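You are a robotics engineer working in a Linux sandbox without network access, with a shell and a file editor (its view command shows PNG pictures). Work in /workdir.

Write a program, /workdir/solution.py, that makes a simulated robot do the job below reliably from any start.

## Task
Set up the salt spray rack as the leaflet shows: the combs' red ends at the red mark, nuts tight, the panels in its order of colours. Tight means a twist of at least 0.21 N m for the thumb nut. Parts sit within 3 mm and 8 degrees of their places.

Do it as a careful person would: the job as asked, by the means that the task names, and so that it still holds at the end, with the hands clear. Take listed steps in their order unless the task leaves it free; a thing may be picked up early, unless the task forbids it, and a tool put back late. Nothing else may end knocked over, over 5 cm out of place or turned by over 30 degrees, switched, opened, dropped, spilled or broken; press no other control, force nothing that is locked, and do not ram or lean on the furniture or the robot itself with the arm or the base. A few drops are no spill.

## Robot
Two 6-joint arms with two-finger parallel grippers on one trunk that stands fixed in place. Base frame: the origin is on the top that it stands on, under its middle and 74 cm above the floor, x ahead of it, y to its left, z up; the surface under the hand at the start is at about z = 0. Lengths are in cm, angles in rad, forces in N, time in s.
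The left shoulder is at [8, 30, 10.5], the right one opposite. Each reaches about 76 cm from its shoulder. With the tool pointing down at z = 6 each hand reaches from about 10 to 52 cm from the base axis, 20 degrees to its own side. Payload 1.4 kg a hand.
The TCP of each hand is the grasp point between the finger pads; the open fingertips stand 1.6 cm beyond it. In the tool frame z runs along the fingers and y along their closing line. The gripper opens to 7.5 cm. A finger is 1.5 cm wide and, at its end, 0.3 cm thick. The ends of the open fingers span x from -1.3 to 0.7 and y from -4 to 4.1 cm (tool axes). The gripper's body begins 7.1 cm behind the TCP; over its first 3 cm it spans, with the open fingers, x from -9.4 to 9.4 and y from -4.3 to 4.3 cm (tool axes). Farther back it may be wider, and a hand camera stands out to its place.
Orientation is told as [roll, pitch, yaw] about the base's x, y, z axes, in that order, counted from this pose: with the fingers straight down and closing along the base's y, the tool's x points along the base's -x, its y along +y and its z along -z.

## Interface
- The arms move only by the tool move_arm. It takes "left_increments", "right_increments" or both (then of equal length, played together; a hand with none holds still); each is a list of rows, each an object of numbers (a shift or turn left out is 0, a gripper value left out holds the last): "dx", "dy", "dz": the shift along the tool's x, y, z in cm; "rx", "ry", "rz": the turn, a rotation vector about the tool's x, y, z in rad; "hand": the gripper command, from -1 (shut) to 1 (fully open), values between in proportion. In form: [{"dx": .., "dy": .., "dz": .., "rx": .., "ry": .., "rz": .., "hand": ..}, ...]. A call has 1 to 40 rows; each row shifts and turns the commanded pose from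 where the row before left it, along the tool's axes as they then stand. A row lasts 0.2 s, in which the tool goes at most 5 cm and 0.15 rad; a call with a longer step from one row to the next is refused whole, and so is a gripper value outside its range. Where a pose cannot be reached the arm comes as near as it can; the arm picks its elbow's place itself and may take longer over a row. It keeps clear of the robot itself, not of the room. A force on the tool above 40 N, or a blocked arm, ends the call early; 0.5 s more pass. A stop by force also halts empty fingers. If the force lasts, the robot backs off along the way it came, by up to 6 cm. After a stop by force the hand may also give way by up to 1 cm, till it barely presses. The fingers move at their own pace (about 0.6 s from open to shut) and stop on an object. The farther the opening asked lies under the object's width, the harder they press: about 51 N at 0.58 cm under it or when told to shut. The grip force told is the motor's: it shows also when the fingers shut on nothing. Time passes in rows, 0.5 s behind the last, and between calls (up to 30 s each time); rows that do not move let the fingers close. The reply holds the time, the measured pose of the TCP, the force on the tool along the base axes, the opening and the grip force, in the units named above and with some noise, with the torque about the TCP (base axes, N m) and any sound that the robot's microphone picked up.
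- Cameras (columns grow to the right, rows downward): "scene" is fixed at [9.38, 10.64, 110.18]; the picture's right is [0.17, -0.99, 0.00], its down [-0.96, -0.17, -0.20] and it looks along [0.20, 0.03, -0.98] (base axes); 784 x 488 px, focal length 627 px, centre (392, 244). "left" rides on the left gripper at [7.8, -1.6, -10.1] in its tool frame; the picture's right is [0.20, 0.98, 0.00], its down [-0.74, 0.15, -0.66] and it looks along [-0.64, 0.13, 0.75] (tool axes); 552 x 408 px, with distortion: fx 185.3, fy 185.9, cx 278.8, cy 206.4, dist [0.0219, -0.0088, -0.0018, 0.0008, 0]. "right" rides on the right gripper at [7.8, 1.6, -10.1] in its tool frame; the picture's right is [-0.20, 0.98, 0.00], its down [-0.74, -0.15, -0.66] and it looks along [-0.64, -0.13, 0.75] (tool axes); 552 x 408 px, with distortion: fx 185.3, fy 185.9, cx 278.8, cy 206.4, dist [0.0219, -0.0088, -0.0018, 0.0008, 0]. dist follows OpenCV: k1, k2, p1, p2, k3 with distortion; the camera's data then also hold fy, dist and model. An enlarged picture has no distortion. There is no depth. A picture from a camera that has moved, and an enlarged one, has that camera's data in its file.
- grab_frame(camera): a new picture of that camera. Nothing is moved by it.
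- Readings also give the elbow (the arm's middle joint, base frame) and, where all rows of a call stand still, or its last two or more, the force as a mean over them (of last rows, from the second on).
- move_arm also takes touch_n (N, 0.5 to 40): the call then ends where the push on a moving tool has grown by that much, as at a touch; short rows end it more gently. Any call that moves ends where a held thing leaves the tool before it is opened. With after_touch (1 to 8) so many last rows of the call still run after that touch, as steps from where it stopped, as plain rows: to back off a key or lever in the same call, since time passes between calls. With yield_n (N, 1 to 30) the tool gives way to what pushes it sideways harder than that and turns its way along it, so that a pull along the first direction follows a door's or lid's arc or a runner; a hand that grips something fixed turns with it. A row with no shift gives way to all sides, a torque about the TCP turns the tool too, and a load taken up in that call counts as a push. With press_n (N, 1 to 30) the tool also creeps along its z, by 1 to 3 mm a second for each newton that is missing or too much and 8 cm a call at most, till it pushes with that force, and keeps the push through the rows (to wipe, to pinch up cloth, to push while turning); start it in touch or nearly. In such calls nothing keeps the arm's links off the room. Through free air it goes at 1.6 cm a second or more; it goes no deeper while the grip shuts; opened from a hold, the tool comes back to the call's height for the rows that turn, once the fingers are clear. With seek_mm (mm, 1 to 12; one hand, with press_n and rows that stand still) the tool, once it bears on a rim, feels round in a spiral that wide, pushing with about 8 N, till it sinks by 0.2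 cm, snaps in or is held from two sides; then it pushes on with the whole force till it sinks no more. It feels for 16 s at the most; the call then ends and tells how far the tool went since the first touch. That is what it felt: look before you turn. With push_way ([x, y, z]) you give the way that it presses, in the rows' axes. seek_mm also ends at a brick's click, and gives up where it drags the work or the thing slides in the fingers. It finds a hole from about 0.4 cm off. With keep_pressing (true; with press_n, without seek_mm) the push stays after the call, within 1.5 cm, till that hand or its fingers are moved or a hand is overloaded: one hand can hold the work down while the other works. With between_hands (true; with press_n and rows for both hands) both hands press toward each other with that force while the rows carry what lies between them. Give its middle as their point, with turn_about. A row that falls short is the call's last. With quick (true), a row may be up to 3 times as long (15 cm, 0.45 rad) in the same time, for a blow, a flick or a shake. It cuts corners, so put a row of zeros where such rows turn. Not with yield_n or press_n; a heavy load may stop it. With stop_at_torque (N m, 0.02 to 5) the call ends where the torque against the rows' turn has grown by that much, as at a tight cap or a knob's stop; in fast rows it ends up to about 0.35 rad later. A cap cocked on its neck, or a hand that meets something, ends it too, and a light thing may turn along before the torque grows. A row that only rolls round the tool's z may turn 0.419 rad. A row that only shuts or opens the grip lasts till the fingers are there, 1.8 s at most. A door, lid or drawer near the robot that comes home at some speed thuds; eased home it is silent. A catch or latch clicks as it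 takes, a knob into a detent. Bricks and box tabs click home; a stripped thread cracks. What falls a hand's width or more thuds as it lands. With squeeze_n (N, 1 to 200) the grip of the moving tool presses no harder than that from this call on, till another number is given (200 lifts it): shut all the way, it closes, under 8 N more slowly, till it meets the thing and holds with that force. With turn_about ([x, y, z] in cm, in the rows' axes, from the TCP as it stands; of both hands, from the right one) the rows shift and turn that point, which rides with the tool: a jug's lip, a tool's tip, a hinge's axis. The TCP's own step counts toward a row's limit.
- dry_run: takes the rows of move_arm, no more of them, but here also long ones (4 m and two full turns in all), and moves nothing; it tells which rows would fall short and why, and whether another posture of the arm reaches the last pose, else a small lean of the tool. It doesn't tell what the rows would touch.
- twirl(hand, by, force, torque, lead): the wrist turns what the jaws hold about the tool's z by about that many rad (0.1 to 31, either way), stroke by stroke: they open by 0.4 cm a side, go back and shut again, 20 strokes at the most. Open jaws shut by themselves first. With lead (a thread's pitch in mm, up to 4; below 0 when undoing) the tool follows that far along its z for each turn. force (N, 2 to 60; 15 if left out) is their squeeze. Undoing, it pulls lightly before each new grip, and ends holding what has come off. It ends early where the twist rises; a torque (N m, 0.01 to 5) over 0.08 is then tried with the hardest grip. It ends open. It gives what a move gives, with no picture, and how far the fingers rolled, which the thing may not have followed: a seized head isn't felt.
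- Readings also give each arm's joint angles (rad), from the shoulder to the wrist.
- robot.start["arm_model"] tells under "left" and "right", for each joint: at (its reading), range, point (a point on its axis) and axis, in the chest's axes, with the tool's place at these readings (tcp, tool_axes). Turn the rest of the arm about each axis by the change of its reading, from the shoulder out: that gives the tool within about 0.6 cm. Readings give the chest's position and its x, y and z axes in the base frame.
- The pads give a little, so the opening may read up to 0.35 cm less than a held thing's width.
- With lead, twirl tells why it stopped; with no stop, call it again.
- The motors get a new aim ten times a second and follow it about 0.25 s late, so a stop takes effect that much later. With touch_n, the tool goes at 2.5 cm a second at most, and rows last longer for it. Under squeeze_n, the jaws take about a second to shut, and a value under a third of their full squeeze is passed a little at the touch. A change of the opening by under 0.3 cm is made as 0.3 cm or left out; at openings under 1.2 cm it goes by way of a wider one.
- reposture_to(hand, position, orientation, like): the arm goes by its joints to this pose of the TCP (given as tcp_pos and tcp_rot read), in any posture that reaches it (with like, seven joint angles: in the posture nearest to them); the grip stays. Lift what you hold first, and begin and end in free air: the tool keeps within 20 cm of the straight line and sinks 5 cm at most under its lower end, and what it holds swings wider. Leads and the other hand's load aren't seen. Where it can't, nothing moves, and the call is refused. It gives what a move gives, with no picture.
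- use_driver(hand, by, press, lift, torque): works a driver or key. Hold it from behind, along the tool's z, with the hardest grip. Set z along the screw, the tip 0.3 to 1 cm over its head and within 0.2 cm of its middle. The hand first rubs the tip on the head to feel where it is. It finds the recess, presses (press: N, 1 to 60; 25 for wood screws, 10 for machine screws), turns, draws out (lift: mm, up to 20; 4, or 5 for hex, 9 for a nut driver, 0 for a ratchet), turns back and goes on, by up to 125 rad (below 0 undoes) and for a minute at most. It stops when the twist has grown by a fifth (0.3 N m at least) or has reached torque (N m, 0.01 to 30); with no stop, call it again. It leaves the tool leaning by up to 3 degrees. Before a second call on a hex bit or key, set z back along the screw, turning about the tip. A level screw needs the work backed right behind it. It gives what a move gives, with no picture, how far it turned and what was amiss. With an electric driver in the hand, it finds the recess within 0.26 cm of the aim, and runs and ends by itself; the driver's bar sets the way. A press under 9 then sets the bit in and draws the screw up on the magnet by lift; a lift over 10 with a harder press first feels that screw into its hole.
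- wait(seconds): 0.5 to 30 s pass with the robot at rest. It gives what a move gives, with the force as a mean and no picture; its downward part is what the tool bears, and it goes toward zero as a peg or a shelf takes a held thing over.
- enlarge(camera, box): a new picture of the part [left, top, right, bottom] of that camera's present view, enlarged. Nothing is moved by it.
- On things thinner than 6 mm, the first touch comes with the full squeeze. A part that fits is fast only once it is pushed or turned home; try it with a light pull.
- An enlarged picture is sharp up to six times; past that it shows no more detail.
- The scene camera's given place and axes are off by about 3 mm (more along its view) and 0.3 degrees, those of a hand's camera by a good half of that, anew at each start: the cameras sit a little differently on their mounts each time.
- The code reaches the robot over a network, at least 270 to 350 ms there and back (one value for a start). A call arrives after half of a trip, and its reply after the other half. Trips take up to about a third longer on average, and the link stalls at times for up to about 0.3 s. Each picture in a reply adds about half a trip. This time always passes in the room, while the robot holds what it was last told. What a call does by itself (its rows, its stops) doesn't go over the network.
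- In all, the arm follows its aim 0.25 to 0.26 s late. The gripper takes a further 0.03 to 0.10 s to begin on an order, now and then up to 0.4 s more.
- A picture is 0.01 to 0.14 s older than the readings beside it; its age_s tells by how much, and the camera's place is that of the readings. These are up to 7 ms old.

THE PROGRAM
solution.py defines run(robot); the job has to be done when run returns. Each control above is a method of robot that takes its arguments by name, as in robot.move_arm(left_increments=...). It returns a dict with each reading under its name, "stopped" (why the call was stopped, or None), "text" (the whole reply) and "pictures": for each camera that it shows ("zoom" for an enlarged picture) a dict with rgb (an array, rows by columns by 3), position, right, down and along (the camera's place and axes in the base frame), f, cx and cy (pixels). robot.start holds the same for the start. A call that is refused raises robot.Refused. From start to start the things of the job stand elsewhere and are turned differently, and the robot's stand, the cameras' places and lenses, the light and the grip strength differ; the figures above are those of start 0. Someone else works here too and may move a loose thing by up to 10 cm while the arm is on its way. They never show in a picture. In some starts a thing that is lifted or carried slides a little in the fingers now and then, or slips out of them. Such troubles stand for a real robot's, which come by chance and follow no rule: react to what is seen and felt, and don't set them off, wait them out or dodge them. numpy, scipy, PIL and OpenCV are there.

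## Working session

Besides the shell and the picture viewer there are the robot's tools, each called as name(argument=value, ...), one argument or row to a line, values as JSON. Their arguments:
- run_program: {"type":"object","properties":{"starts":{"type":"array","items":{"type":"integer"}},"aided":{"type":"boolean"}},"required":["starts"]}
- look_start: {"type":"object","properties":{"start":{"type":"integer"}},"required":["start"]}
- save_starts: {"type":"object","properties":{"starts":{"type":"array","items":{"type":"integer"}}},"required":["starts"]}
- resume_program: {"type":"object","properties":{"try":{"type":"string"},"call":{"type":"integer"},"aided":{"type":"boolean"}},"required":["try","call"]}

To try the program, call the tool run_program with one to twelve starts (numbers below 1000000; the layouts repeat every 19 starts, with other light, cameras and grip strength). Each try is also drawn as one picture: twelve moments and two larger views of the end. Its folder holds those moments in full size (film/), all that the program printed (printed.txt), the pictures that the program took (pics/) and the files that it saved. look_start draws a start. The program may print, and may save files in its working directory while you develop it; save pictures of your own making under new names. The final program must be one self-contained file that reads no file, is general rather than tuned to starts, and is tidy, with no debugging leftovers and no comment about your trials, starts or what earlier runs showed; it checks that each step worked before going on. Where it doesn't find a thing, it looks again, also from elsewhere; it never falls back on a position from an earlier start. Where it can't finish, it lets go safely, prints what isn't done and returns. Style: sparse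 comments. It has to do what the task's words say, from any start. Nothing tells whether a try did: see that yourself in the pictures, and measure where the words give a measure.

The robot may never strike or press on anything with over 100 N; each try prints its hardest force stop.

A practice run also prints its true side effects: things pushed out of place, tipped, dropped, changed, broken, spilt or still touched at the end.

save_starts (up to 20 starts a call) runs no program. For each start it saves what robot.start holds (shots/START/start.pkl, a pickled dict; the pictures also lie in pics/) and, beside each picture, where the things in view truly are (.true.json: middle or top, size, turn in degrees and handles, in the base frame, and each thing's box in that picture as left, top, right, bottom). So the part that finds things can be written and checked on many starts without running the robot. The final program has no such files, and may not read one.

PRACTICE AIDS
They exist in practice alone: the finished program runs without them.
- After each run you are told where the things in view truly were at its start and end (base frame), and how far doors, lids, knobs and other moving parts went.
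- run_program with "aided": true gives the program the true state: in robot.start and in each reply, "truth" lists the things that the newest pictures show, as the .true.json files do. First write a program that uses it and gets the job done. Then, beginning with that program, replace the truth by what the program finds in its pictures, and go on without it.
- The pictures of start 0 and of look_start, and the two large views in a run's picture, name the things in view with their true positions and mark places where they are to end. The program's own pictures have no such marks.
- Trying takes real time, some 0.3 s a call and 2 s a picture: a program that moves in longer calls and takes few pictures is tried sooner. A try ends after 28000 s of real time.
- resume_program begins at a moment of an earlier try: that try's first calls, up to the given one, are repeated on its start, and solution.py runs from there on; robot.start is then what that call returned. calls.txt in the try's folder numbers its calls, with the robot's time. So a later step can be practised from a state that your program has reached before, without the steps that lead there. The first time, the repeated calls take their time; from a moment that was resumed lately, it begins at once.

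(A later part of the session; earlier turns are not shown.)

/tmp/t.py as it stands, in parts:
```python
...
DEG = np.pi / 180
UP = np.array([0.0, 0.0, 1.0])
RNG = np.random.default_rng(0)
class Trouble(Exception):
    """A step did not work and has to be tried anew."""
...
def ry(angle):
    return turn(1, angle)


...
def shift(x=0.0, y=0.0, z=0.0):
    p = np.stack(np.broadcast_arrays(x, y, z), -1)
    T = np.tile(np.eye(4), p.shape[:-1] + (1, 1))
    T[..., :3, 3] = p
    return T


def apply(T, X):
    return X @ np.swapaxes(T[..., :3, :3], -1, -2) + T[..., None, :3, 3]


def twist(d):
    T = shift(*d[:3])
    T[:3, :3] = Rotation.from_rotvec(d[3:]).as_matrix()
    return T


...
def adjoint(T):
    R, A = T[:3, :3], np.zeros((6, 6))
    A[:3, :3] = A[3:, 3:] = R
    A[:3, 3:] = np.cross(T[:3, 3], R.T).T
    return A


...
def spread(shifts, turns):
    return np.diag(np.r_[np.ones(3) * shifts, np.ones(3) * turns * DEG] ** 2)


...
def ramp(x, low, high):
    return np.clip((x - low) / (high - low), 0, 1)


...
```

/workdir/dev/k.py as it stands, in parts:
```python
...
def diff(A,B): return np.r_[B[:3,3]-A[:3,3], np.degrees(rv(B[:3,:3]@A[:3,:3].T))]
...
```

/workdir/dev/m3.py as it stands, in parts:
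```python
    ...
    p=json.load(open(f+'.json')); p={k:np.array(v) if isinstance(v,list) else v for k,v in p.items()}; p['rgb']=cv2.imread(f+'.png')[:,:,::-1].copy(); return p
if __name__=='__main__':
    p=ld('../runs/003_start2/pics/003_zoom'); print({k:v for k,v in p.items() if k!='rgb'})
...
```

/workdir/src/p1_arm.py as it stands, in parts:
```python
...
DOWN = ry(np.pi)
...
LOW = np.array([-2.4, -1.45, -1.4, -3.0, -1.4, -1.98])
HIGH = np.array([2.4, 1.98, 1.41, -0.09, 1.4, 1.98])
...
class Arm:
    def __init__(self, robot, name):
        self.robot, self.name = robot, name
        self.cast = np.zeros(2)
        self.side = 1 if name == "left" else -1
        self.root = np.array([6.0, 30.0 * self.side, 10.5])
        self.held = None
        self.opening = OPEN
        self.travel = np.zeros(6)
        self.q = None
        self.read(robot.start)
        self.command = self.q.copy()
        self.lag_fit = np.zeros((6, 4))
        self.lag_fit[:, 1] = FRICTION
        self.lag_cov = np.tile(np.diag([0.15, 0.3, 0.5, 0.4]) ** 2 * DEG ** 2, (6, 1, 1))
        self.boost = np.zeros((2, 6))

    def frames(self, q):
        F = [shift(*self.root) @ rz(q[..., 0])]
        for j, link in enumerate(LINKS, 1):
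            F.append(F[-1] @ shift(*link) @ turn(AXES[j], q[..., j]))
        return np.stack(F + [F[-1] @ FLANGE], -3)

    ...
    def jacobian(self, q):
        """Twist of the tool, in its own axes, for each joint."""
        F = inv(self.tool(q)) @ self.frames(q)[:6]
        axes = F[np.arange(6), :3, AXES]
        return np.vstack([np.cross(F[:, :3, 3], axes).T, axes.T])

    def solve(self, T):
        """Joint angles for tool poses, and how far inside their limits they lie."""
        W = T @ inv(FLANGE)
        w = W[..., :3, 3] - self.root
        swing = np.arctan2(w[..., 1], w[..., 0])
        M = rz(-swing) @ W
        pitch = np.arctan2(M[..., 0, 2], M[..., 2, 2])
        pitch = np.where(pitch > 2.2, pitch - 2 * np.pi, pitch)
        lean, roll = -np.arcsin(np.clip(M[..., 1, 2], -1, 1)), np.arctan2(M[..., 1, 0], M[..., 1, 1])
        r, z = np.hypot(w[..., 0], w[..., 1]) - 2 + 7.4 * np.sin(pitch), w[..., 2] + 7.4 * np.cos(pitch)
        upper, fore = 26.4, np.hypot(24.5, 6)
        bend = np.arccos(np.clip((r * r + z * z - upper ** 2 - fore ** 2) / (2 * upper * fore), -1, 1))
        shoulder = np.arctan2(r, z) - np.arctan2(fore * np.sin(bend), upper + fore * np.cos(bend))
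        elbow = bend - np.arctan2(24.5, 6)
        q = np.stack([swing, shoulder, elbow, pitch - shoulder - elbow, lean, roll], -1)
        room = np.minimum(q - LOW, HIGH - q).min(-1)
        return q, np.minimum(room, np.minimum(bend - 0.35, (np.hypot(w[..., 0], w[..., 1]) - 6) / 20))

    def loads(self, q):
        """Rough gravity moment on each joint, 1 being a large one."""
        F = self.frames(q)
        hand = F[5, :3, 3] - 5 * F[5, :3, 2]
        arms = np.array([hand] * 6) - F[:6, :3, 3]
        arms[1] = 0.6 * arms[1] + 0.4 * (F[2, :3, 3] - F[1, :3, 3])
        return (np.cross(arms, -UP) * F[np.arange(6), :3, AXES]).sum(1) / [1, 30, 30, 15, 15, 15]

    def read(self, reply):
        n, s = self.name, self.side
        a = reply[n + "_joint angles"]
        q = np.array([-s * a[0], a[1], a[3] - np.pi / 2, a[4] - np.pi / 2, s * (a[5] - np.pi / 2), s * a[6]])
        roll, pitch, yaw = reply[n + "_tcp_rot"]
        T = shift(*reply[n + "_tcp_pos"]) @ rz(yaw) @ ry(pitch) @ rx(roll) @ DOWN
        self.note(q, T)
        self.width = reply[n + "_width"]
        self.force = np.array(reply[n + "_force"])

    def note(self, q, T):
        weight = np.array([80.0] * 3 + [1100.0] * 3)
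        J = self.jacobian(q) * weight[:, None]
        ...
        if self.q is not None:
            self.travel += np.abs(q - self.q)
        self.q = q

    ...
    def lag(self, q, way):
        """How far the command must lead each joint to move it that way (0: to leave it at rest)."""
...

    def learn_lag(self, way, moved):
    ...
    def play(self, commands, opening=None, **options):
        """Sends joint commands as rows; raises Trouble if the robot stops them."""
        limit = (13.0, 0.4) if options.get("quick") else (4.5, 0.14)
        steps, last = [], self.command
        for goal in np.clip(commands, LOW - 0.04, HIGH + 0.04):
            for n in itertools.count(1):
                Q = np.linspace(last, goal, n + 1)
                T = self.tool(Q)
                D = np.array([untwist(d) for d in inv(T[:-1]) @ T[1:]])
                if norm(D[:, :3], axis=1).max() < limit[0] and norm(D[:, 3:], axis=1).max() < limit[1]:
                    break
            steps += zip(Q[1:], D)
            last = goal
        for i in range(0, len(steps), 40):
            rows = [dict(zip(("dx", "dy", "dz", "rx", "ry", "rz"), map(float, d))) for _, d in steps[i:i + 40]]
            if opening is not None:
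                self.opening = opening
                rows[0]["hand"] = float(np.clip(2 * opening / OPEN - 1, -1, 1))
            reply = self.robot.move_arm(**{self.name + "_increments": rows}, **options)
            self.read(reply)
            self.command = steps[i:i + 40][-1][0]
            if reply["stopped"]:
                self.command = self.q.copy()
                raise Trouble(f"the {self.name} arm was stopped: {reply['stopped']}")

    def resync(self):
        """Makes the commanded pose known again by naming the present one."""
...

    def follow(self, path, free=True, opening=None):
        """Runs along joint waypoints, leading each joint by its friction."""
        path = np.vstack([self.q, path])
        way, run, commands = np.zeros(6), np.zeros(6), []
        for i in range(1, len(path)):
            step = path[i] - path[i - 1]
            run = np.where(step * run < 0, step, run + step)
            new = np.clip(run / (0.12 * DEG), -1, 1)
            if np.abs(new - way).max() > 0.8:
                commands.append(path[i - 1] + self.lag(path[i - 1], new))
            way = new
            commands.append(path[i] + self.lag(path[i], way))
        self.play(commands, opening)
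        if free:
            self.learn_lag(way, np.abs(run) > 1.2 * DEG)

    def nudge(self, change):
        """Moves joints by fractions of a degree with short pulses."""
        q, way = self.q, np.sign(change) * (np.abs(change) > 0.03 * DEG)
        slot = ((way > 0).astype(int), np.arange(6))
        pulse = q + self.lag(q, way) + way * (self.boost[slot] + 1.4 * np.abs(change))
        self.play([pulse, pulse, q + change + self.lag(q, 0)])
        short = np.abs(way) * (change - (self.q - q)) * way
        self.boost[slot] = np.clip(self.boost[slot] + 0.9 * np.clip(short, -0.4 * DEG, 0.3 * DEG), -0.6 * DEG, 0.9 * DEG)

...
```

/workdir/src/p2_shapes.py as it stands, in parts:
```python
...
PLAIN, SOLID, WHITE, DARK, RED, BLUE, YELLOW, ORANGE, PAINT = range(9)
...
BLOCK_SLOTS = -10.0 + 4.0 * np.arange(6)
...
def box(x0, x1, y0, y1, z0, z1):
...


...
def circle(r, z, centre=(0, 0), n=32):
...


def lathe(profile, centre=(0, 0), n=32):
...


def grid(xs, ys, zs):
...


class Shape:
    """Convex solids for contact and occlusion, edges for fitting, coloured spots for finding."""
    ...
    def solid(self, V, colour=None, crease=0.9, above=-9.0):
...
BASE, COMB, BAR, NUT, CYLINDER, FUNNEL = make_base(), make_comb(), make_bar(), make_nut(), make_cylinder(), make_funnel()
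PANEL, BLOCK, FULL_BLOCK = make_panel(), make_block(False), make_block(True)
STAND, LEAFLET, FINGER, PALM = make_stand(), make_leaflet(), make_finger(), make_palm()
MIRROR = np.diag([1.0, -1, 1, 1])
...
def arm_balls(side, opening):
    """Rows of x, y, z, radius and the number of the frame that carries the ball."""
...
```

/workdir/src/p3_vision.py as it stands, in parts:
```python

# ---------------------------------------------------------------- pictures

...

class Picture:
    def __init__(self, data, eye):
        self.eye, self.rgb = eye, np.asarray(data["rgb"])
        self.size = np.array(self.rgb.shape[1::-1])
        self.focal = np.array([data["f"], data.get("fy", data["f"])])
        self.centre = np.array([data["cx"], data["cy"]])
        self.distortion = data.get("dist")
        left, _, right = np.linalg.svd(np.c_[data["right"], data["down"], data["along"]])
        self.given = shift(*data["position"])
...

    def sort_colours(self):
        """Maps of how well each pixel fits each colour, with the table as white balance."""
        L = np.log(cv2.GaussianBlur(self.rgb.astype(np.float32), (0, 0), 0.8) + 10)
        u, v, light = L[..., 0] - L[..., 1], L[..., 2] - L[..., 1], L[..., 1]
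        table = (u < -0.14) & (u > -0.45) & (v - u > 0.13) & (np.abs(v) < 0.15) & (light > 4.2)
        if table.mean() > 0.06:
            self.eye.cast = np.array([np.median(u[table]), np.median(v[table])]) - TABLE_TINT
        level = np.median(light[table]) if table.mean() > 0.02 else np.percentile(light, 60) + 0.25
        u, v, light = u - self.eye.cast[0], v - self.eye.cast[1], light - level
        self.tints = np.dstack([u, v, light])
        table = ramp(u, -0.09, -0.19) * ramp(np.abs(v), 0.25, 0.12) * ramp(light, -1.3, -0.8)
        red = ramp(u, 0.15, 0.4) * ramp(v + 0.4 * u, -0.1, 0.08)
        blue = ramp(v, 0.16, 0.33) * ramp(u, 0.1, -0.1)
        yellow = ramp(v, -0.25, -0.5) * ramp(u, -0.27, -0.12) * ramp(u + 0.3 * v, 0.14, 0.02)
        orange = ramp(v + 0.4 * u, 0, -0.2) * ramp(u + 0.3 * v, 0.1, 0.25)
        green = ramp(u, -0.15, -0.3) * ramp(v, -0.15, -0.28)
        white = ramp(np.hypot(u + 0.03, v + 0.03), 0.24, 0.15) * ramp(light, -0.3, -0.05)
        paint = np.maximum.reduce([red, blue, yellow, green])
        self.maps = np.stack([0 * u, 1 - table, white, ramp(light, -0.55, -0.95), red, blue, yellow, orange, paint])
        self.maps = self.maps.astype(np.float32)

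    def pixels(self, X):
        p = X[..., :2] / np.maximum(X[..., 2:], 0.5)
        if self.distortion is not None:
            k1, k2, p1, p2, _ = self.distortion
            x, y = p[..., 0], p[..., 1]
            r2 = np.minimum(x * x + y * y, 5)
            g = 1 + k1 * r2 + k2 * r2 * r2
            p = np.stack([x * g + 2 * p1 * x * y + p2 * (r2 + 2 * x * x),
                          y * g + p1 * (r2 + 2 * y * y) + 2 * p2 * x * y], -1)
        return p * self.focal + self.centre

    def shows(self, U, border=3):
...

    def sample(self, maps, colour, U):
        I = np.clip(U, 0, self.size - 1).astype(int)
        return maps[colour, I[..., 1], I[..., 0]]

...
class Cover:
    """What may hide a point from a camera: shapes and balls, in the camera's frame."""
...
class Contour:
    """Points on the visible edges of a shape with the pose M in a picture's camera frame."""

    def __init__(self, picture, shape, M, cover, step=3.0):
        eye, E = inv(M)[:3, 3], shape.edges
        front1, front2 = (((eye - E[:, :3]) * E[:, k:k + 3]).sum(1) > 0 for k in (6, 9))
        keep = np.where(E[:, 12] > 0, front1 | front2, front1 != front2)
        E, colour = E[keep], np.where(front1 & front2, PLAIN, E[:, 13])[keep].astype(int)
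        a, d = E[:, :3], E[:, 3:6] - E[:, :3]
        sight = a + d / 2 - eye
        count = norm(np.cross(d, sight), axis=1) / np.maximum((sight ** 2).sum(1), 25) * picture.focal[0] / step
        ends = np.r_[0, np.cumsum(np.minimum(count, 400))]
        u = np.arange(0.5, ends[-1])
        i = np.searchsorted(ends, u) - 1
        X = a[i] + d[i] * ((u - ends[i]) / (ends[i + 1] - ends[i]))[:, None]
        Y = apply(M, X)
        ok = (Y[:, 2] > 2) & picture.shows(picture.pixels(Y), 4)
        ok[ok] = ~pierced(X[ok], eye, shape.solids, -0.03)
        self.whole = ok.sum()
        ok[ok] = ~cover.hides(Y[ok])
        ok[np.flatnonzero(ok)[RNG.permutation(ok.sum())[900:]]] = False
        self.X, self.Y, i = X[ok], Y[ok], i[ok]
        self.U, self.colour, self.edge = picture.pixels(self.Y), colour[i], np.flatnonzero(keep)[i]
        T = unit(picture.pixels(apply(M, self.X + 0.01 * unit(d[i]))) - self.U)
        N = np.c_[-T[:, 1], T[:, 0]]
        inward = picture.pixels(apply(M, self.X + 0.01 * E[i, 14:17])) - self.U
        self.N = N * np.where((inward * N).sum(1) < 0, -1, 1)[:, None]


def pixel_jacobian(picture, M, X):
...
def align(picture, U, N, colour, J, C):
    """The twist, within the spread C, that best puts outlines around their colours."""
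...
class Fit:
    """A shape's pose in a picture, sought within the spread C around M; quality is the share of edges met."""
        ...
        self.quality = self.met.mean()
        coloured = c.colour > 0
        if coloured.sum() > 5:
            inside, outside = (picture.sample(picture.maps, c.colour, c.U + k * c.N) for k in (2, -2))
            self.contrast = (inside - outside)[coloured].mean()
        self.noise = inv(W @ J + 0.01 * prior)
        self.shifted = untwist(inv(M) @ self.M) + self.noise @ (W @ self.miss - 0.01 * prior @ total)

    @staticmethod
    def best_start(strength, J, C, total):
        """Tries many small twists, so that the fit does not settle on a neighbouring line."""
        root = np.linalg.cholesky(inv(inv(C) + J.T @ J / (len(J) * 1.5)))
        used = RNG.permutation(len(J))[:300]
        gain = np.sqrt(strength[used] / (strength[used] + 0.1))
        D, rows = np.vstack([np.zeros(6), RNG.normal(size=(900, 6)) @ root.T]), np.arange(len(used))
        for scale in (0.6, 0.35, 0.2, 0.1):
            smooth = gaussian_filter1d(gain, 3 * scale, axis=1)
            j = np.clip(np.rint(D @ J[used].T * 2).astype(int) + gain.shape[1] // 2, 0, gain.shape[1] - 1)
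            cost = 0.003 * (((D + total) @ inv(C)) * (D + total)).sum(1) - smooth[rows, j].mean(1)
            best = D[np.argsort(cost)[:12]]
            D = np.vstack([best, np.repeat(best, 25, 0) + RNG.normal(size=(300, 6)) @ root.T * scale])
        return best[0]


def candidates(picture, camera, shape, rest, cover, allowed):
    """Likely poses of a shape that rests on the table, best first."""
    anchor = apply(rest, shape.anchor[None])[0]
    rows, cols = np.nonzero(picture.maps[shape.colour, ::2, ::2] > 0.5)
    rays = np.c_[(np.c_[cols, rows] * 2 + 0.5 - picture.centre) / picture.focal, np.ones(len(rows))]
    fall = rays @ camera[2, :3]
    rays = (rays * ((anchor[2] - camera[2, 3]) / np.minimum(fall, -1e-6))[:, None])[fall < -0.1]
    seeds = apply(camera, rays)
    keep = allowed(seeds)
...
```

```bash
cd /workdir/src; python3 - <<'E'
s=open('p1_arm.py').read()
a=s.index("    def loads(self, q):"); b=s.index("    def read(self, reply):")
s=s[:a]+'''    @staticmethod
    def loads(q):
        """Rough gravity moment on each joint, 1 being a large one."""
        level, pitch = q[..., 1] + q[..., 2], q[..., 1:4].sum(-1)
        wrist = -0.8 * np.sin(pitch)
        elbow = 0.82 * np.cos(level) + 0.2 * np.sin(level) + 0.5 * wrist
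        side = -0.35 * np.sin(q[..., 4]) * np.cos(pitch)
        return np.stack([0 * side, 0.88 * np.sin(q[..., 1]) + 0.6 * elbow, elbow, wrist, side, 0 * side], -1)

    def true_angles(self, q):
        offset, sag, play = self.errors.reshape(3, 6)
        return q + offset + play + sag * self.loads(q)

    def true_tool(self, q=None):
        return self.tool(self.true_angles(self.q if q is None else q))

    def reach(self, T):
        """Readings at which the tool truly has these poses, and how far inside the limits they lie."""
        true, room = self.solve(T)
        q = 2 * true - self.true_angles(true)
        q += true - self.true_angles(q)
        return q, np.minimum(room, np.minimum(q - LOW, HIGH - q).min(-1))

'''+s[b:]
s=s.replace('''        """Joint angles for tool poses, and how far inside their limits they lie."""\n''','')
s=s.replace('''        q = np.stack([swing, shoulder, elbow, pitch - shoulder - elbow, lean, roll], -1)
        room = np.minimum(q - LOW, HIGH - q).min(-1)
        return q, np.minimum(room, np.minimum(bend - 0.35, (np.hypot(w[..., 0], w[..., 1]) - 6) / 20))
''','''        q = np.stack([swing, shoulder, elbow, pitch - shoulder - elbow, lean, roll], -1)
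        return q, np.minimum(bend - 0.45, (np.hypot(w[..., 0], w[..., 1]) - 6) / 20)
''')
s=s.replace("        self.travel = np.zeros(6)\n","        self.travel, self.errors = np.zeros(6), np.zeros(18)\n")
a=s.index("    def follow(self"); b=s.index("    def nudge(self")
s=s[:a]+'''    def follow(self, path, learn=True, opening=None):
        """Runs along joint waypoints, leading each joint by its friction and easing into the end."""
        path = list(np.vstack([self.q, path]))
        while np.abs(path[-1] - path[-2]).max() > 0.7 * DEG:
            path.insert(-1, 0.35 * path[-2] + 0.65 * path[-1])
        way, run, commands = np.zeros(6), np.zeros(6), []
        for before, after in zip(path, path[1:]):
            step = after - before
            run = np.where(step * run < 0, step, run + step)
            new = np.clip(run / (0.25 * DEG), -1, 1)
            if np.abs(new - way).max() > 0.8:
                commands.append(before + self.lag(before, new))
            way = new
            commands.append(after + self.lag(after, way))
        self.play(commands, opening)
        if learn:
            self.learn_lag(way, np.abs(run) > 1.2 * DEG)

'''+s[b:]
s=s.replace("        self.cast = np.zeros(2)\n","")
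open('p1_arm.py','w').write(s)
E
cat > p4_world.py <<'E'

# ---------------------------------------------------------------- what is known

class Thing:
    """Something with an uncertain pose, kept relative to the table, an arm or another thing."""

    def __init__(self, shape, slot, parent=None, local=None):
        self.shape, self.slot, self.parent, self.local = shape, slot, parent, local
        self.colour, self.misses, self.sightings = None, 0, 0
        self.cast = np.zeros(2)

    def __str__(self):
        return f"{self.colour} panel" if self.colour else self.shape.name

    @property
    def pose(self):
        if isinstance(self.parent, Arm):
            return self.parent.true_tool() @ self.local
        return self.parent.pose @ self.local if self.parent else self.local

    @property
    def known(self):
        return self.local is not None and (not isinstance(self.parent, Thing) or self.parent.known)


class World:
    """A Kalman filter over the arms' reading errors, the cameras' places and the things' poses."""
    PLAY = np.array([0.2, 0.15, 0.15, 0.2, 0.2, 0.2]) * DEG

    def __init__(self, robot):
        self.robot = robot
        self.arms = [Arm(robot, "left"), Arm(robot, "right")]
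        slots = (np.arange(6) + 6 * i for i in itertools.count())
        for arm in self.arms:
            arm.slot = np.concatenate([next(slots) for _ in range(3)])
        shapes = (LEAFLET, BASE, BLOCK, FUNNEL, CYLINDER, COMB, NUT, BAR, STAND, PANEL)
        self.things = [Thing(s, next(slots)) for s in shapes for _ in range(s.count)]
        self.leaflet, self.base, self.block = self.things[:3]
        self.cameras = {name: Thing(None, next(slots)) for name in ("scene", "left", "right")}
        self.P = np.zeros((next(slots)[0],) * 2)
        self.table = [-45.0, 42.0]
        self.surveyed = False
        for name, arm in (("scene", None), ("left", self.arms[0]), ("right", self.arms[1])):
            camera = self.cameras[name]
            camera.name, given = name, Picture(robot.start["pictures"][name], camera).given
            if arm:
                self.put(camera, arm, inv(arm.tool(arm.q)) @ given, spread(0.18, 0.2))
                sizes = np.r_[np.array([1.5, 1.5, 2.5, 2.5, 2.5, 2.5, 0, 0.6, 0.6, 0.6, 0.6, 0]) * DEG, self.PLAY]
                self.P[arm.slot, arm.slot] = sizes ** 2
                arm.camera = camera
            else:
                self.put(camera, None, given, spread([0.3, 0.3, 0.7], 0.3))

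    def all(self, shape):
        return [t for t in self.things if t.shape is shape]

    def known(self):
        return [t for t in self.things if t.known]

    def other(self, arm):
        return self.arms[arm is self.arms[0]]

    def put(self, thing, parent, local, C):
        thing.parent, thing.local, thing.misses = parent, local, 0
        self.P[thing.slot] = self.P[:, thing.slot] = 0
        self.loosen(thing, C)

    def loosen(self, thing, C):
        self.P[np.ix_(thing.slot, thing.slot)] += C

    def locate(self, node):
        """A pose, and how it depends on the filter's state."""
        H = np.zeros((6, len(self.P)))
        if node is None:
            return np.eye(4), H
        if isinstance(node, Arm):
            J = node.jacobian(node.true_angles(node.q))
            H[:, node.slot] = np.hstack([J, J * node.loads(node.q), J])
            return node.true_tool(), H
        T, H = self.locate(node.parent)
        H = adjoint(inv(node.local)) @ H
        H[:, node.slot] += np.eye(6)
        return T @ node.local, H

    def relative(self, thing, to):
        (A, Ha), (B, Hb) = self.locate(to), self.locate(thing)
        M = inv(A) @ B
        return M, Hb - adjoint(inv(M)) @ Ha

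    def attach(self, thing, parent):
        self.age()
        thing.local, H = self.relative(thing, parent)
        thing.parent = parent
        self.P[thing.slot] = H @ self.P
        self.P[:, thing.slot] = self.P @ H.T

    def age(self):
        """Play in the joints is forgotten as they move."""
        for arm in self.arms:
            keep, slot = np.exp(-arm.travel / 0.8), arm.slot[12:]
            arm.errors[12:] *= keep
            self.P[slot] *= keep[:, None]
            self.P[:, slot] *= keep
            self.P[slot, slot] += (1 - keep ** 2) * self.PLAY ** 2 + np.minimum(0.4 * arm.travel, 0.1 * DEG) ** 2
            arm.travel[:] = 0

    def surprise(self, H, z, R):
        return z @ np.linalg.solve(H @ self.P @ H.T + R, z)

    def update(self, H, z, R):
        K = np.linalg.solve(H @ self.P @ H.T + R, H @ self.P).T
        self.P = self.P - K @ H @ self.P
        self.P = (self.P + self.P.T) / 2
        change = K @ z
        for arm in self.arms:
            arm.errors = arm.errors + change[arm.slot]
        for thing in self.things + list(self.cameras.values()):
            if thing.local is not None:
                thing.local = thing.local @ twist(change[thing.slot])

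    def snapshot(self):
        nodes = self.things + list(self.cameras.values())
        return self.P.copy(), [a.errors.copy() for a in self.arms], [(t, t.parent, t.local) for t in nodes]

    def restore(self, snapshot):
        self.P = snapshot[0].copy()
        for arm, errors in zip(self.arms, snapshot[1]):
            arm.errors = errors.copy()
        for thing, parent, local in snapshot[2]:
            thing.parent, thing.local = parent, local

    @staticmethod
    def on_table(shape, pose, shifts, yaw):
        """The spread of something that can only slide and turn on the table."""
        A = adjoint(inv(pose) @ shift(*pose[:3, 3]))
        C = A @ spread([shifts, shifts, 0.015], [0.1, 0.1, yaw]) @ A.T
        if shape.round:
            C[5], C[:, 5], C[5, 5] = 0, 0, 1e-6
        return C

    def slack(self, thing):
        """How far a thing may be from where it was left without being sought anew."""
        if thing.parent is None:
            return self.on_table(thing.shape, thing.pose, 0.25, 40 / norm(np.ptp(np.vstack(thing.shape.corners), axis=0)) ** 1.2)
        if isinstance(thing.parent, Arm):
            A = adjoint(inv(thing.local) @ shift(z=0.8))
            return A @ spread([0.2, 0.05, 0.2], [1, 3, 1]) @ A.T
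        return spread(0.06, 0.6)

    def balls(self, arm, q):
        B = arm_balls(arm.side, arm.width)
        F = arm.frames(arm.true_angles(q))[B[:, 4].astype(int)]
        return np.c_[apply(F, B[:, None, :3])[:, 0], B[:, 3:]]

    def cover(self, camera, but=(), pose=None):
        back = inv(camera.pose if pose is None else pose)
        shapes = [(t.shape, back @ t.pose, 0.08) for t in self.known() if t not in but]
        balls = [np.c_[np.linspace((0, 0, 3), (-24, 0, 60), 16), np.full(16, 4.5)]]
        for arm in self.arms:
            balls.append(np.c_[np.linspace(arm.root - 7 * UP, arm.root + 2 * UP, 3), np.full(3, 5.0)])
            B = self.balls(arm, arm.q)
            if camera.parent is arm:
                tool = inv(camera.local)
                shapes += [(FINGER, tool @ k @ shift(y=arm.width / 2), 0.3) for k in (np.eye(4), MIRROR)]
                shapes.append((PALM, tool, 0.3))
                B = B[B[:, 4] < 2] if pose is None else B[:0]
            balls.append(B[:, :4] + [0, 0, 0, 0.3])
        balls = np.vstack(balls)
        return Cover(shapes, np.c_[apply(back, balls[:, :3]), balls[:, 3]])

    # ------------------------------------------------------------ looking

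    def shoot(self, camera, around=None):
        """A picture, enlarged around some points if they are given."""
        if around is None:
            data = self.robot.grab_frame(camera=camera.name)["pictures"][camera.name]
        else:
            wide = Picture.__new__(Picture)
            wide.__dict__.update(camera.lens)
            U = np.clip(wide.pixels(apply(inv(camera.pose), around)), 0, wide.size)
            size = wide.size * np.clip((np.ptp(U, axis=0) / wide.size).max(), 0.22, 1)
            corner = np.clip((U.min(0) + U.max(0) - size) / 2, 0, wide.size - size)
            frame = np.r_[corner, corner + size].astype(int).tolist()
            data = self.robot.enlarge(camera=camera.name, box=frame)["pictures"]["zoom"]
        picture = Picture(data, camera)
        if camera.parent:
            camera.parent.note(camera.parent.q, picture.given @ inv(camera.mount))
        self.age()
        return picture

    def observe(self, picture, thing, slack=1.0):
        """Refines a thing's pose. True if it is there, False if it is not, None if the picture cannot tell."""
        M, H = self.relative(thing, picture.eye)
        C = 2 * H @ self.P @ H.T + slack ** 2 * self.slack(thing) + spread(0.03, 0.1)
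        fit = Fit(picture, thing.shape, M, C, self.cover(picture.eye, [thing]))
        if fit.points < 25:
            return None
        if fit.quality < 0.5:
            return False if fit.points > 0.4 * fit.contour.whole else None
        A = adjoint(shift(*fit.contour.X.mean(0)))
        R = fit.noise + A @ spread(0.012 + 0.001 * np.median(fit.contour.Y[:, 2]), 0.1) @ A.T
        if self.surprise(H, fit.shifted, R) > 22:
            if fit.quality < 0.62:
                return None
            self.loosen(thing, slack ** 2 * self.slack(thing))
            R = R * max(1, self.surprise(H, fit.shifted, R) / 16)
        self.update(H, fit.shifted, R)
        thing.misses, thing.sightings = 0, thing.sightings + 1
        return True

    def bearings(self, picture):
        """Roughly fixes a hand camera's pose by everything known in its picture."""
        camera, H = self.locate(picture.eye)
        C = H @ self.P @ H.T
        if np.trace(C[3:, 3:]) < (1.0 * DEG) ** 2:
            return
        parts = [(t, Contour(picture, t.shape, inv(camera) @ t.pose, self.cover(picture.eye, [t]))) for t in self.known()]
        parts = [(c.Y, c.U, c.N, c.colour) for _, c in parts if len(c.X)]
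        if parts:
            Y, U, N, colour = map(np.concatenate, zip(*parts))
            J = pixel_jacobian(picture, np.eye(4), Y)
            d = align(picture, U, N, colour, J, 1.5 * C + spread(0.2, 0.2))
            J = (J * N[..., None]).sum(1)[colour > 0]
            self.update(H, -d, inv(J.T @ J / max(len(J), 50) + 0.01 * inv(C)) + spread(0.3, 0.3))

    def review(self, picture, things=None):
        """Observes known things, and forgets those that are not where they were."""
        before = self.snapshot()
        self.bearings(picture)
        seen = {t: self.observe(picture, t) for t in (self.known() if things is None else things) if t.known}
        if list(seen.values()).count(True) < list(seen.values()).count(False):
            self.restore(before)
            return {}
        for thing, there in seen.items():
            thing.misses += there is False
            if thing.misses > 1 and thing.parent is None:
                thing.local = None
        return seen

    def over_table(self, X):
        return (X[:, 0] > -9) & (X[:, 0] < 64) & (X[:, 1] > self.table[0] - 6) & (X[:, 1] < self.table[1] + 6)

    def measure_table(self, picture):
        X = grid(np.arange(0, 50, 2.0), np.arange(-110, 110, 2.0), [0])
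        Y = apply(inv(picture.eye.pose), X)
        U = picture.pixels(Y)
        bare = (Y[:, 2] > 0.6 * norm(Y, axis=1)) & picture.shows(U) & (picture.sample(picture.maps, SOLID, U) < 0.3)
        ys = X[:110, 1][bare.reshape(-1, 110).sum(0) > 5]
        self.table = [min([self.table[0], *ys]), max([self.table[1], *ys])]

    def overlaps(self, shape, pose):
        X = apply(pose, shape.spots[shape.spots[:, 4] > 0, :3])
        for t in self.known():
            Y = apply(inv(t.pose), X)
            if any(np.mean((Y @ S[:, :3].T + S[:, 3]).max(1) < 0.15) > 0.2 for S in t.shape.solids):
                return True
        return False

    def search(self, picture, thing):
        """Seeks a thing whose place is not known."""
        shape = FULL_BLOCK if thing is self.block else thing.shape
        camera, H = self.locate(picture.eye)
        cover, best = self.cover(picture.eye), (0, None)
        found = [c for rest in shape.rests for c in candidates(picture, camera, shape, rest, cover, self.over_table)]
        for score, pose in sorted(found, key=lambda c: -c[0])[:8]:
            A = adjoint(inv(pose) @ camera) @ H
            C = self.on_table(shape, pose, 0.7, 1.5 * shape.pitch / DEG) + A @ self.P @ A.T + spread(0.03, 0.1)
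            fit = Fit(picture, shape, inv(camera) @ pose, C, cover)
            merit = fit.quality + 0.5 * fit.contrast + 0.3 * score
            if (fit.points > 30 and fit.quality > 0.6 and fit.contrast > 0.3 and merit > best[0]
                    and fit.points > 0.45 * fit.contour.whole and not self.overlaps(shape, camera @ fit.M)):
                best = merit, pose, fit
        if best[1] is None:
            return False
        _, pose, fit = best
        self.put(thing, None, pose, self.on_table(shape, pose, 3.0, 20))
        self.update(self.relative(thing, picture.eye)[1], fit.shifted, 2 * fit.noise + spread(0.1, 0.3))
        thing.sightings = 1
        if thing is self.block:
            for panel, x in zip(self.all(PANEL), BLOCK_SLOTS):
                if panel.local is None and panel.colour is None:
                    self.put(panel, thing, shift(x, 0, 0.6), spread([0.03, 0.1, 0.02], [0.2, 2, 0.5]))
        return True

    def search_all(self, picture):
        self.measure_table(picture)
        failed = set()
        for thing in self.things:
            if thing.local is None and thing.shape not in failed and (thing.shape is not PANEL or thing.colour):
                if not self.search(picture, thing):
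                    failed.add(thing.shape)

E
python3 - <<'E'
s=open('p3_vision.py').read()
a=s.index("class Picture:"); b=s.index("    def sort_colours")
s=s[:a]+'''class Lens:
    def __init__(self, data):
        self.size = np.array(np.shape(data["rgb"])[1::-1])
        self.focal = np.array([data["f"], data.get("fy", data["f"])])
        self.centre = np.array([data["cx"], data["cy"]])
        self.distortion = data.get("dist")
        left, _, right = np.linalg.svd(np.c_[data["right"], data["down"], data["along"]])
        self.given = shift(*data["position"])
        self.given[:3, :3] = left @ right

@@PIX@@
class Picture(Lens):
    def __init__(self, data, eye):
        super().__init__(data)
        self.eye, self.rgb = eye, np.asarray(data["rgb"])
        L = np.log(cv2.GaussianBlur(self.rgb.astype(np.float32), (0, 0), 0.6) + 20)
        self.shades = np.dstack([L.mean(2), 1.3 * (L[..., 0] - L[..., 1]), L[..., 2] - L[..., 1]])
        self.sort_colours()

'''+s[b:]
a=s.index("    def pixels(self, X):"); b=s.index("    def sample(self")
pix=s[a:b]; s=s[:a]+s[b:]; s=s.replace("@@PIX@@",pix)
open('p3_vision.py','w').write(s)
s=open('p4_world.py').read()
s=s.replace('''            camera.name, given = name, Picture(robot.start["pictures"][name], camera).given
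            if arm:
                self.put(camera, arm, inv(arm.tool(arm.q)) @ given, spread(0.18, 0.2))''','''            camera.name, camera.lens = name, Lens(robot.start["pictures"][name])
            if arm:
                camera.mount = inv(arm.tool(arm.q)) @ camera.lens.given
                self.put(camera, arm, camera.mount, spread(0.18, 0.2))''')
s=s.replace("self.put(camera, None, given,","self.put(camera, None, camera.lens.given,")
s=s.replace('''            wide = Picture.__new__(Picture)
            wide.__dict__.update(camera.lens)
''','''            wide = camera.lens
''')
open('p4_world.py','w').write(s)
E
cat > p5_plan.py <<'E'

# ---------------------------------------------------------------- keeping clear

LEVERS = np.array([32.0, 35, 30, 22, 15, 9])
FIXTURES = Shape("fixtures")
FIXTURES.solid(lathe([(5.6, 0), (5.6, 9)], n=12))
FIXTURES.solid(np.vstack([circle(4.2, 9, n=8), circle(5.5, 60, (-22, 0), 8)]))
FIXTURES.solid(box(61, 100, -150, 150, 0, 14))
FIXTURES.solid(box(75, 100, -150, 150, 0, 100))
for _y in (-30, 30):
    FIXTURES.solid(box(2.3, 9.7, _y - 10.2, _y + 10.2, 0, 0.8))
UNSEEN = Shape("unseen")
UNSEEN.solid(box(-10, 80, -150, 150, 0, 12))
UNSEEN.solid(box(52, 80, -150, 150, 0, 30))


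class Room:
    """Clearance of one arm, and of what it carries, from everything else."""

    def __init__(self, world, arm, opening=None, load=None, ignore=(), partner=None):
        self.arm, self.wall = arm, world.table[1] + 8
        self.balls = arm_balls(arm.side, arm.opening if opening is None else opening)
        self.own = len(self.balls)
        if load is None and arm.held:
            load = arm.held, arm.held.local
        if load:
            B = load[0].shape.balls
            self.balls = np.vstack([self.balls, np.c_[apply(load[1], B[:, :3]), B[:, 3], np.full(len(B), 6)]])
        items = [(FIXTURES, np.eye(4), False)] + [(UNSEEN, np.eye(4), False)] * (not world.surveyed)
        items += [(t.shape, t.pose, t in ignore) for t in world.known() if not load or t is not load[0]]
        self.solids = []
        for shape, pose, support in items:
            self.add(shape, pose, support)
        self.on_table = None in ignore
        other = world.other(arm)
        column = np.c_[np.linspace(other.root - 7 * UP, other.root + 2 * UP, 3), np.full(3, 5.5)]
        self.other = np.vstack([world.balls(other, other.q if partner is None else partner)[:, :4], column])

    def add(self, shape, pose, support=False):
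        """A support may be touched by the load, but not by the arm."""
        for S, V in zip(shape.solids, shape.corners):
            V = apply(pose, V)
            self.solids.append((S @ inv(pose), V.min(0), V.max(0), support))

    def points(self, Q):
        F = self.arm.frames(self.arm.true_angles(np.atleast_2d(Q)))
        X = np.empty((len(F), len(self.balls), 3))
        for link in np.unique(self.balls[:, 4]):
            on = self.balls[:, 4] == link
            X[:, on] = apply(F[:, int(link)], self.balls[on, :3])
        return X, F

    def clearance(self, Q, cap=4.0):
        X, F = self.points(Q)
        r, carried = self.balls[:, 3], np.arange(len(self.balls)) >= self.own
        gap = np.minimum(X[..., 2] - r + 99 * (carried & self.on_table), self.wall - X[..., 1] - r)
        hand = self.balls[:, 4] > 3
        for a, b, radius in ((self.arm.root * [1, 1, 0], self.arm.root, 5.5), (F[:, 1, None, :3, 3], F[:, 2, None, :3, 3], 4.0)):
            t = np.clip(((X[:, hand] - a) * (b - a)).sum(-1) / ((b - a) ** 2).sum(-1), 0, 1)
            gap[:, hand] = np.minimum(gap[:, hand], norm(X[:, hand] - a - t[..., None] * (b - a), axis=-1) - radius - r[hand])
        low, high = X.min(0) - r[:, None] - cap, X.max(0) + r[:, None] + cap
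        for planes, lo, hi, support in self.solids:
            near = np.flatnonzero(((high > lo) & (low < hi)).all(1) & ~(carried & support))
            if len(near):
                Y = X[:, near]
                i, j = np.nonzero(np.maximum(lo - Y, Y - hi).max(2) - r[near] < cap)
                d = (Y[i, j] @ planes[:, :3].T + planes[:, 3]).max(1) - r[near[j]]
                gap[i, near[j]] = np.minimum(gap[i, near[j]], d)
        gap = np.minimum(gap.min(1), cap)
        C, R = self.other[:, :3], self.other[:, 3]
        close = ((high[:, None] > C - R[:, None]) & (low[:, None] < C + R[:, None])).all(2)
        mine, theirs = close.any(1), close.any(0)
        if mine.any():
            Y, C = X[:, mine], C[theirs]
            d = np.sqrt(np.maximum((Y * Y).sum(-1)[..., None] - 2 * Y @ C.T + (C * C).sum(1), 0))
            gap = np.minimum(gap, (d - R[theirs] - r[mine, None]).min((1, 2)))
        return gap

    def route(self, start, goal):
        """Joint waypoints that keep clear, the more so the farther they are from both ends."""
        ends = np.array([start, goal])
        tight, tips = self.clearance(ends), self.arm.true_tool(ends)

        def spare(Q):
            away = norm(self.arm.true_tool(Q)[:, None, :3, 3] - tips[:, :3, 3], axis=2)
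            return self.clearance(Q, 2.5) - np.minimum((np.minimum(tight, 0.8 * tight) - 0.05 + 0.2 * away).min(1), 2.2)

        for count in (60, 200, 600):
            t = np.clip(RNG.uniform(-0.4, 1.4, (count, 1)), 0, 1)
            lift = RNG.uniform(0, 1, (count, 1)) ** 2 * [0, -0.55, -0.35, 0, 0, 0]
            noise = RNG.normal(size=(count, 6)) * RNG.choice([0.03, 0.1, 0.3], (count, 1))
            drawn = start + t * (goal - start) + lift + noise
            end = RNG.integers(2, size=count)
            raised, room = self.arm.reach(shift(*(RNG.normal(size=(3, count)) * 2 + RNG.uniform(2, 14, count) * UP[:, None]))
                                          @ tips[end] @ ry(RNG.normal(size=count) * 0.3))
            nodes = np.clip(np.vstack([drawn, raised[room > 0]]), LOW, HIGH)
            nodes = np.vstack([ends, nodes[spare(nodes) > 0]])
            X = self.points(nodes)[0]
            lowness = ramp((X[..., 2] - self.balls[:, 3]).min(1), 13, 4)
            length = norm((nodes[:, None] - nodes) * LEVERS, axis=2)
            cost = length * (1 + lowness + lowness[:, None]) + 4
            checked = np.zeros(cost.shape, bool)
            for _ in range(count * 2):
                total, before = dijkstra(cost, indices=0, return_predecessors=True)
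                if total[1] > 1e5:
                    break
                chain = [1]
                while chain[0] != 0:
                    chain.insert(0, before[chain[0]])
                for i, j in zip(chain, chain[1:]):
                    if not checked[i, j]:
                        checked[i, j] = checked[j, i] = True
                        if spare(np.linspace(nodes[i], nodes[j], int(length[i, j] / 1.2) + 3)[1:-1]).min() < 0:
                            cost[i, j] = cost[j, i] = 1e6
                            break
                else:
                    return nodes[chain]
        raise Trouble(f"no clear way for the {self.arm.name} arm")

    def paced(self, corners):
        """Rows along a route, shorter where there is little room."""
        rows = []
        for a, b in zip(corners, corners[1:]):
            length = norm((b - a) * LEVERS)
            s = np.linspace(0, length, int(length / 0.7) + 3)
            Q = np.linspace(a, b, len(s))
            pace = np.minimum(0.5 + self.clearance(Q), 1.5 + 0.6 * np.minimum(s, length - s))
            time = np.r_[0, np.cumsum(np.diff(s) / np.maximum(pace[1:], 0.6))]
            marks = np.linspace(0, time[-1], int(time[-1]) + 2)[1:]
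            rows += list(a + np.interp(marks, time, s / max(length, 1e-9))[:, None] * (b - a))
        return rows

E
cat > /workdir/dev/t1.py <<'E'
import sys; sys.path.insert(0,'/tmp'); 
from t import *
import pickle,time
np.set_printoptions(precision=2,suppress=True,linewidth=200)
class R: start=pickle.load(open('/workdir/shots/0/start.pkl','rb'))
w=World(R); a=w.arms[0]
for q in ([0,-0.45,0.1,-0.12,0,0],[0,-0.5,0.25,-0.12,0,0],[0,-0.35,0.1,-0.12,0,0],[0,-0.3,-0.1,-0.12,0,0],[0,-0.7,0.3,-0.12,0,0],[0,0.1,-0.6,-0.5,0,0],[0,-0.7,-0.3,-0.3,0,0],[0,-0.9,0.4,-0.12,0,0]):
    q=np.array(q,float); T=a.tool(q); print(q,T[:3,3],np.degrees(q[1:4].sum()),(T@a.camera.local)[:3,3],Room(w,a).clearance(q), a.frames(q)[2,:3,3])
E
cat p0_geom.py p1_arm.py p2_shapes.py p3_vision.py p4_world.py p5_plan.py > /tmp/t.py; python3 ../dev/t1.py
```

```text
[ 0.   -0.45  0.1  -0.12  0.    0.  ] [24.43 30.   24.89] -26.92901637114869 [13.   28.44 30.45] [-0.9] [-3.48 30.   34.27]
[ 0.   -0.5   0.25 -0.12  0.    0.  ] [22.18 30.   21.55] -21.199438419840458 [11.37 28.44 28.22] [-1.03] [-4.66 30.   33.67]
[ 0.   -0.35  0.1  -0.12  0.    0.  ] [25.79 30.   23.18] -21.199438419840458 [14.97 28.44 29.85] [-0.66] [-1.05 30.   35.3 ]
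[ 0.   -0.3  -0.1  -0.12  0.    0.  ] [28.55 30.   27.75] -29.79380534680281 [16.86 28.44 32.73] [-0.57] [ 0.2  30.   35.72]
[ 0.   -0.7   0.3  -0.12  0.    0.  ] [19.34 30.   22.72] -29.79380534680281 [ 7.65 28.44 27.7 ] [-1.71] [-9.01 30.   30.69]
[ 0.   0.1 -0.6 -0.5  0.   0. ] [47.1  30.   37.09] -57.29577951308232 [34.43 28.44 36.11] [-0.33] [10.64 30.   36.77]
[ 0.  -0.7 -0.3 -0.3  0.   0. ] [21.16 30.   43.88] -74.48451336700703 [ 9.34 28.44 39.2 ] [-1.71] [-9.01 30.   30.69]
[ 0.   -0.9   0.4  -0.12  0.    0.  ] [16.33 30.   21.81] -35.52338329811104 [ 4.19 28.44 25.59] [-2.57] [-12.68  30.    26.91]
```

```bash
cd /workdir/src; python3 - <<'E'
s=open('p5_plan.py').read()
a=s.index("        items = [(FIXTURES"); b=s.index("        self.on_table = None in ignore")
s=s[:a]+'''        self.carried, self.solids = np.arange(len(self.balls)) >= self.own, []
        self.add(FIXTURES, np.eye(4))
        if not world.surveyed:
            self.add(UNSEEN, np.eye(4), self.balls[:, 4] < 2)
        for thing in world.known():
            if not load or thing is not load[0]:
                self.add(thing.shape, thing.pose, self.carried & (thing in ignore))
'''+s[b:]
s=s.replace('''    def add(self, shape, pose, support=False):
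        """A support may be touched by the load, but not by the arm."""
''','''    def add(self, shape, pose, exempt=np.False_):
''').replace("V.min(0), V.max(0), support))","V.min(0), V.max(0), exempt))")
s=s.replace("r, carried = self.balls[:, 3], np.arange(len(self.balls)) >= self.own","r = self.balls[:, 3]").replace("(carried & self.on_table)","(self.carried & self.on_table)")
s=s.replace("for planes, lo, hi, support in self.solids","for planes, lo, hi, exempt in self.solids").replace("~(carried & support)","~exempt")
s=s.replace('''    """Clearance of one arm, and of what it carries, from everything else."""''','''    """Clearance of an arm and its load; the load may touch what is in ignore (None being the table)."""''')
open('p5_plan.py','w').write(s)
s=open('p3_vision.py').read()
s=s.replace("def __init__(self, picture, shape, M, cover, step=3.0):","def __init__(self, picture, shape, M, cover):")
s=s.replace('''* picture.focal[0] / step
''','''* picture.focal[0]
        count /= np.clip(count.sum() / 150, 1.2, 3)
''')
open('p3_vision.py','w').write(s)
E
cat > ../dev/e7.py <<'E'

import pickle
REST=np.array([0,-0.5,0.15,-0.14,0,0])
def run(robot):
    w=World(robot); log=[]; truth={}
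    def keep(name,r,key):
        log.append((name,r['pictures'][key],[a.q.copy() for a in w.arms]))
        for t in r.get('truth',[]): truth[(t['name'],tuple(t['centre']))]=t
        return Picture(r['pictures'][key],w.cameras[name])
    for t in robot.start['truth']: truth[(t['name'],tuple(t['centre']))]=t
    for a in w.arms:
        a.resync(); a.follow([a.q+[0,-0.15,-0.1,0,0,0],REST])
    w.measure_table(keep('scene',robot.grab_frame(camera='scene'),'scene'))
    cam=w.cameras['scene']; L=cam.lens
    U=np.clip(L.pixels(apply(inv(cam.pose),box(-3,58,w.table[0]+5,w.table[1]-12,0,8))),0,L.size); lo,hi=U.min(0),U.max(0)
    size=L.size*0.56*((hi-lo)/L.size).max()
    for f in ((0,0),(1,0),(0,1),(1,1)):
        c=np.clip(lo+(hi-lo-size)*f,0,L.size-size); keep('scene',robot.enlarge(camera='scene',box=np.r_[c,c+size].astype(int).tolist()),'zoom')
    for a in w.arms:
        for sw in (-0.85,0,0.85):
            g=REST+[sw*a.side,0,0,0,0,0]; room=Room(w,a)
            if room.clearance(g)[0]<2 or (sw>0 and abs(w.table[a.side>0])<60): continue
            a.follow(room.paced(room.route(a.q,g)))
            keep(a.name,robot.grab_frame(camera=a.name),a.name)
            for b in ([0,0,300,222],[252,0,552,222]): keep(a.name,robot.enlarge(camera=a.name,box=b),'zoom')
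        room=Room(w,a); a.follow(room.paced(room.route(a.q,REST)))
    print(w.table,[np.degrees(a.lag_fit[:,1]).round(2) for a in w.arms])
    pickle.dump((robot.start,log,list(truth.values())),open('log.pkl','wb'))
E
cat p0_geom.py p1_arm.py p2_shapes.py p3_vision.py p4_world.py p5_plan.py > /tmp/t.py; cat /tmp/t.py ../dev/e7.py > ../solution.py; cat > ../dev/fake.py <<'E'
import sys,pickle,time; sys.path.insert(0,'/workdir')
import numpy as np
import solution as S
from solution import *
class Fake:
    def __init__(s,n):
        s.start=pickle.load(open(f'/workdir/shots/{n}/start.pkl','rb')); s.start['truth']=[]; s.r=dict(s.start); s.r['stopped']=None
        s.arm={h:Arm(s,h) for h in('left','right')}; s.T={h:s.arm[h].tool(s.arm[h].q) for h in s.arm}; s.rows=0
    def rep(s,h):
        T=s.T[h]; a=s.arm[h]; q=a.solve(T)[0]; k=a.side
        s.r[h+'_joint angles']=[-k*q[0],q[1],0,q[2]+np.pi/2,q[3]+np.pi/2,k*q[4]+np.pi/2,k*q[5]]; s.r[h+'_tcp_pos']=T[:3,3]; s.r[h+'_tcp_rot']=Rotation.from_matrix((T@DOWN)[:3,:3]).as_euler('xyz'); return s.r
    def reposture_to(s,hand,position,orientation):
        T=shift(*position); T[:3,:3]=Rotation.from_euler('xyz',orientation).as_matrix(); s.T[hand]=T@DOWN; return s.rep(hand)
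    def move_arm(s,**k):
        for h in s.arm:
            for r in k.get(h+'_increments',[]): s.T[h]=s.T[h]@twist(np.array([r.get(x,0) for x in('dx','dy','dz','rx','ry','rz')])); s.rows+=1
            s.rep(h)
        return s.r
    def grab_frame(s,camera): return s.start
    def enlarge(s,camera,box): return {'pictures':{'zoom':s.start['pictures'][camera]}}
if __name__=='__main__':
    t=time.time(); f=Fake(int(sys.argv[1])); S.run(f); print(f.rows,time.time()-t)
E
cd /tmp; python3 /workdir/dev/fake.py 13
```

```text
[np.float64(-84.0), np.float64(44.0)] [array([0.08, 0.5 , 0.72, 0.52, 0.75, 0.8 ]), array([0.04, 0.5 , 0.72, 0.95, 0.75, 0.8 ])]
91 0.6895780563354492
```

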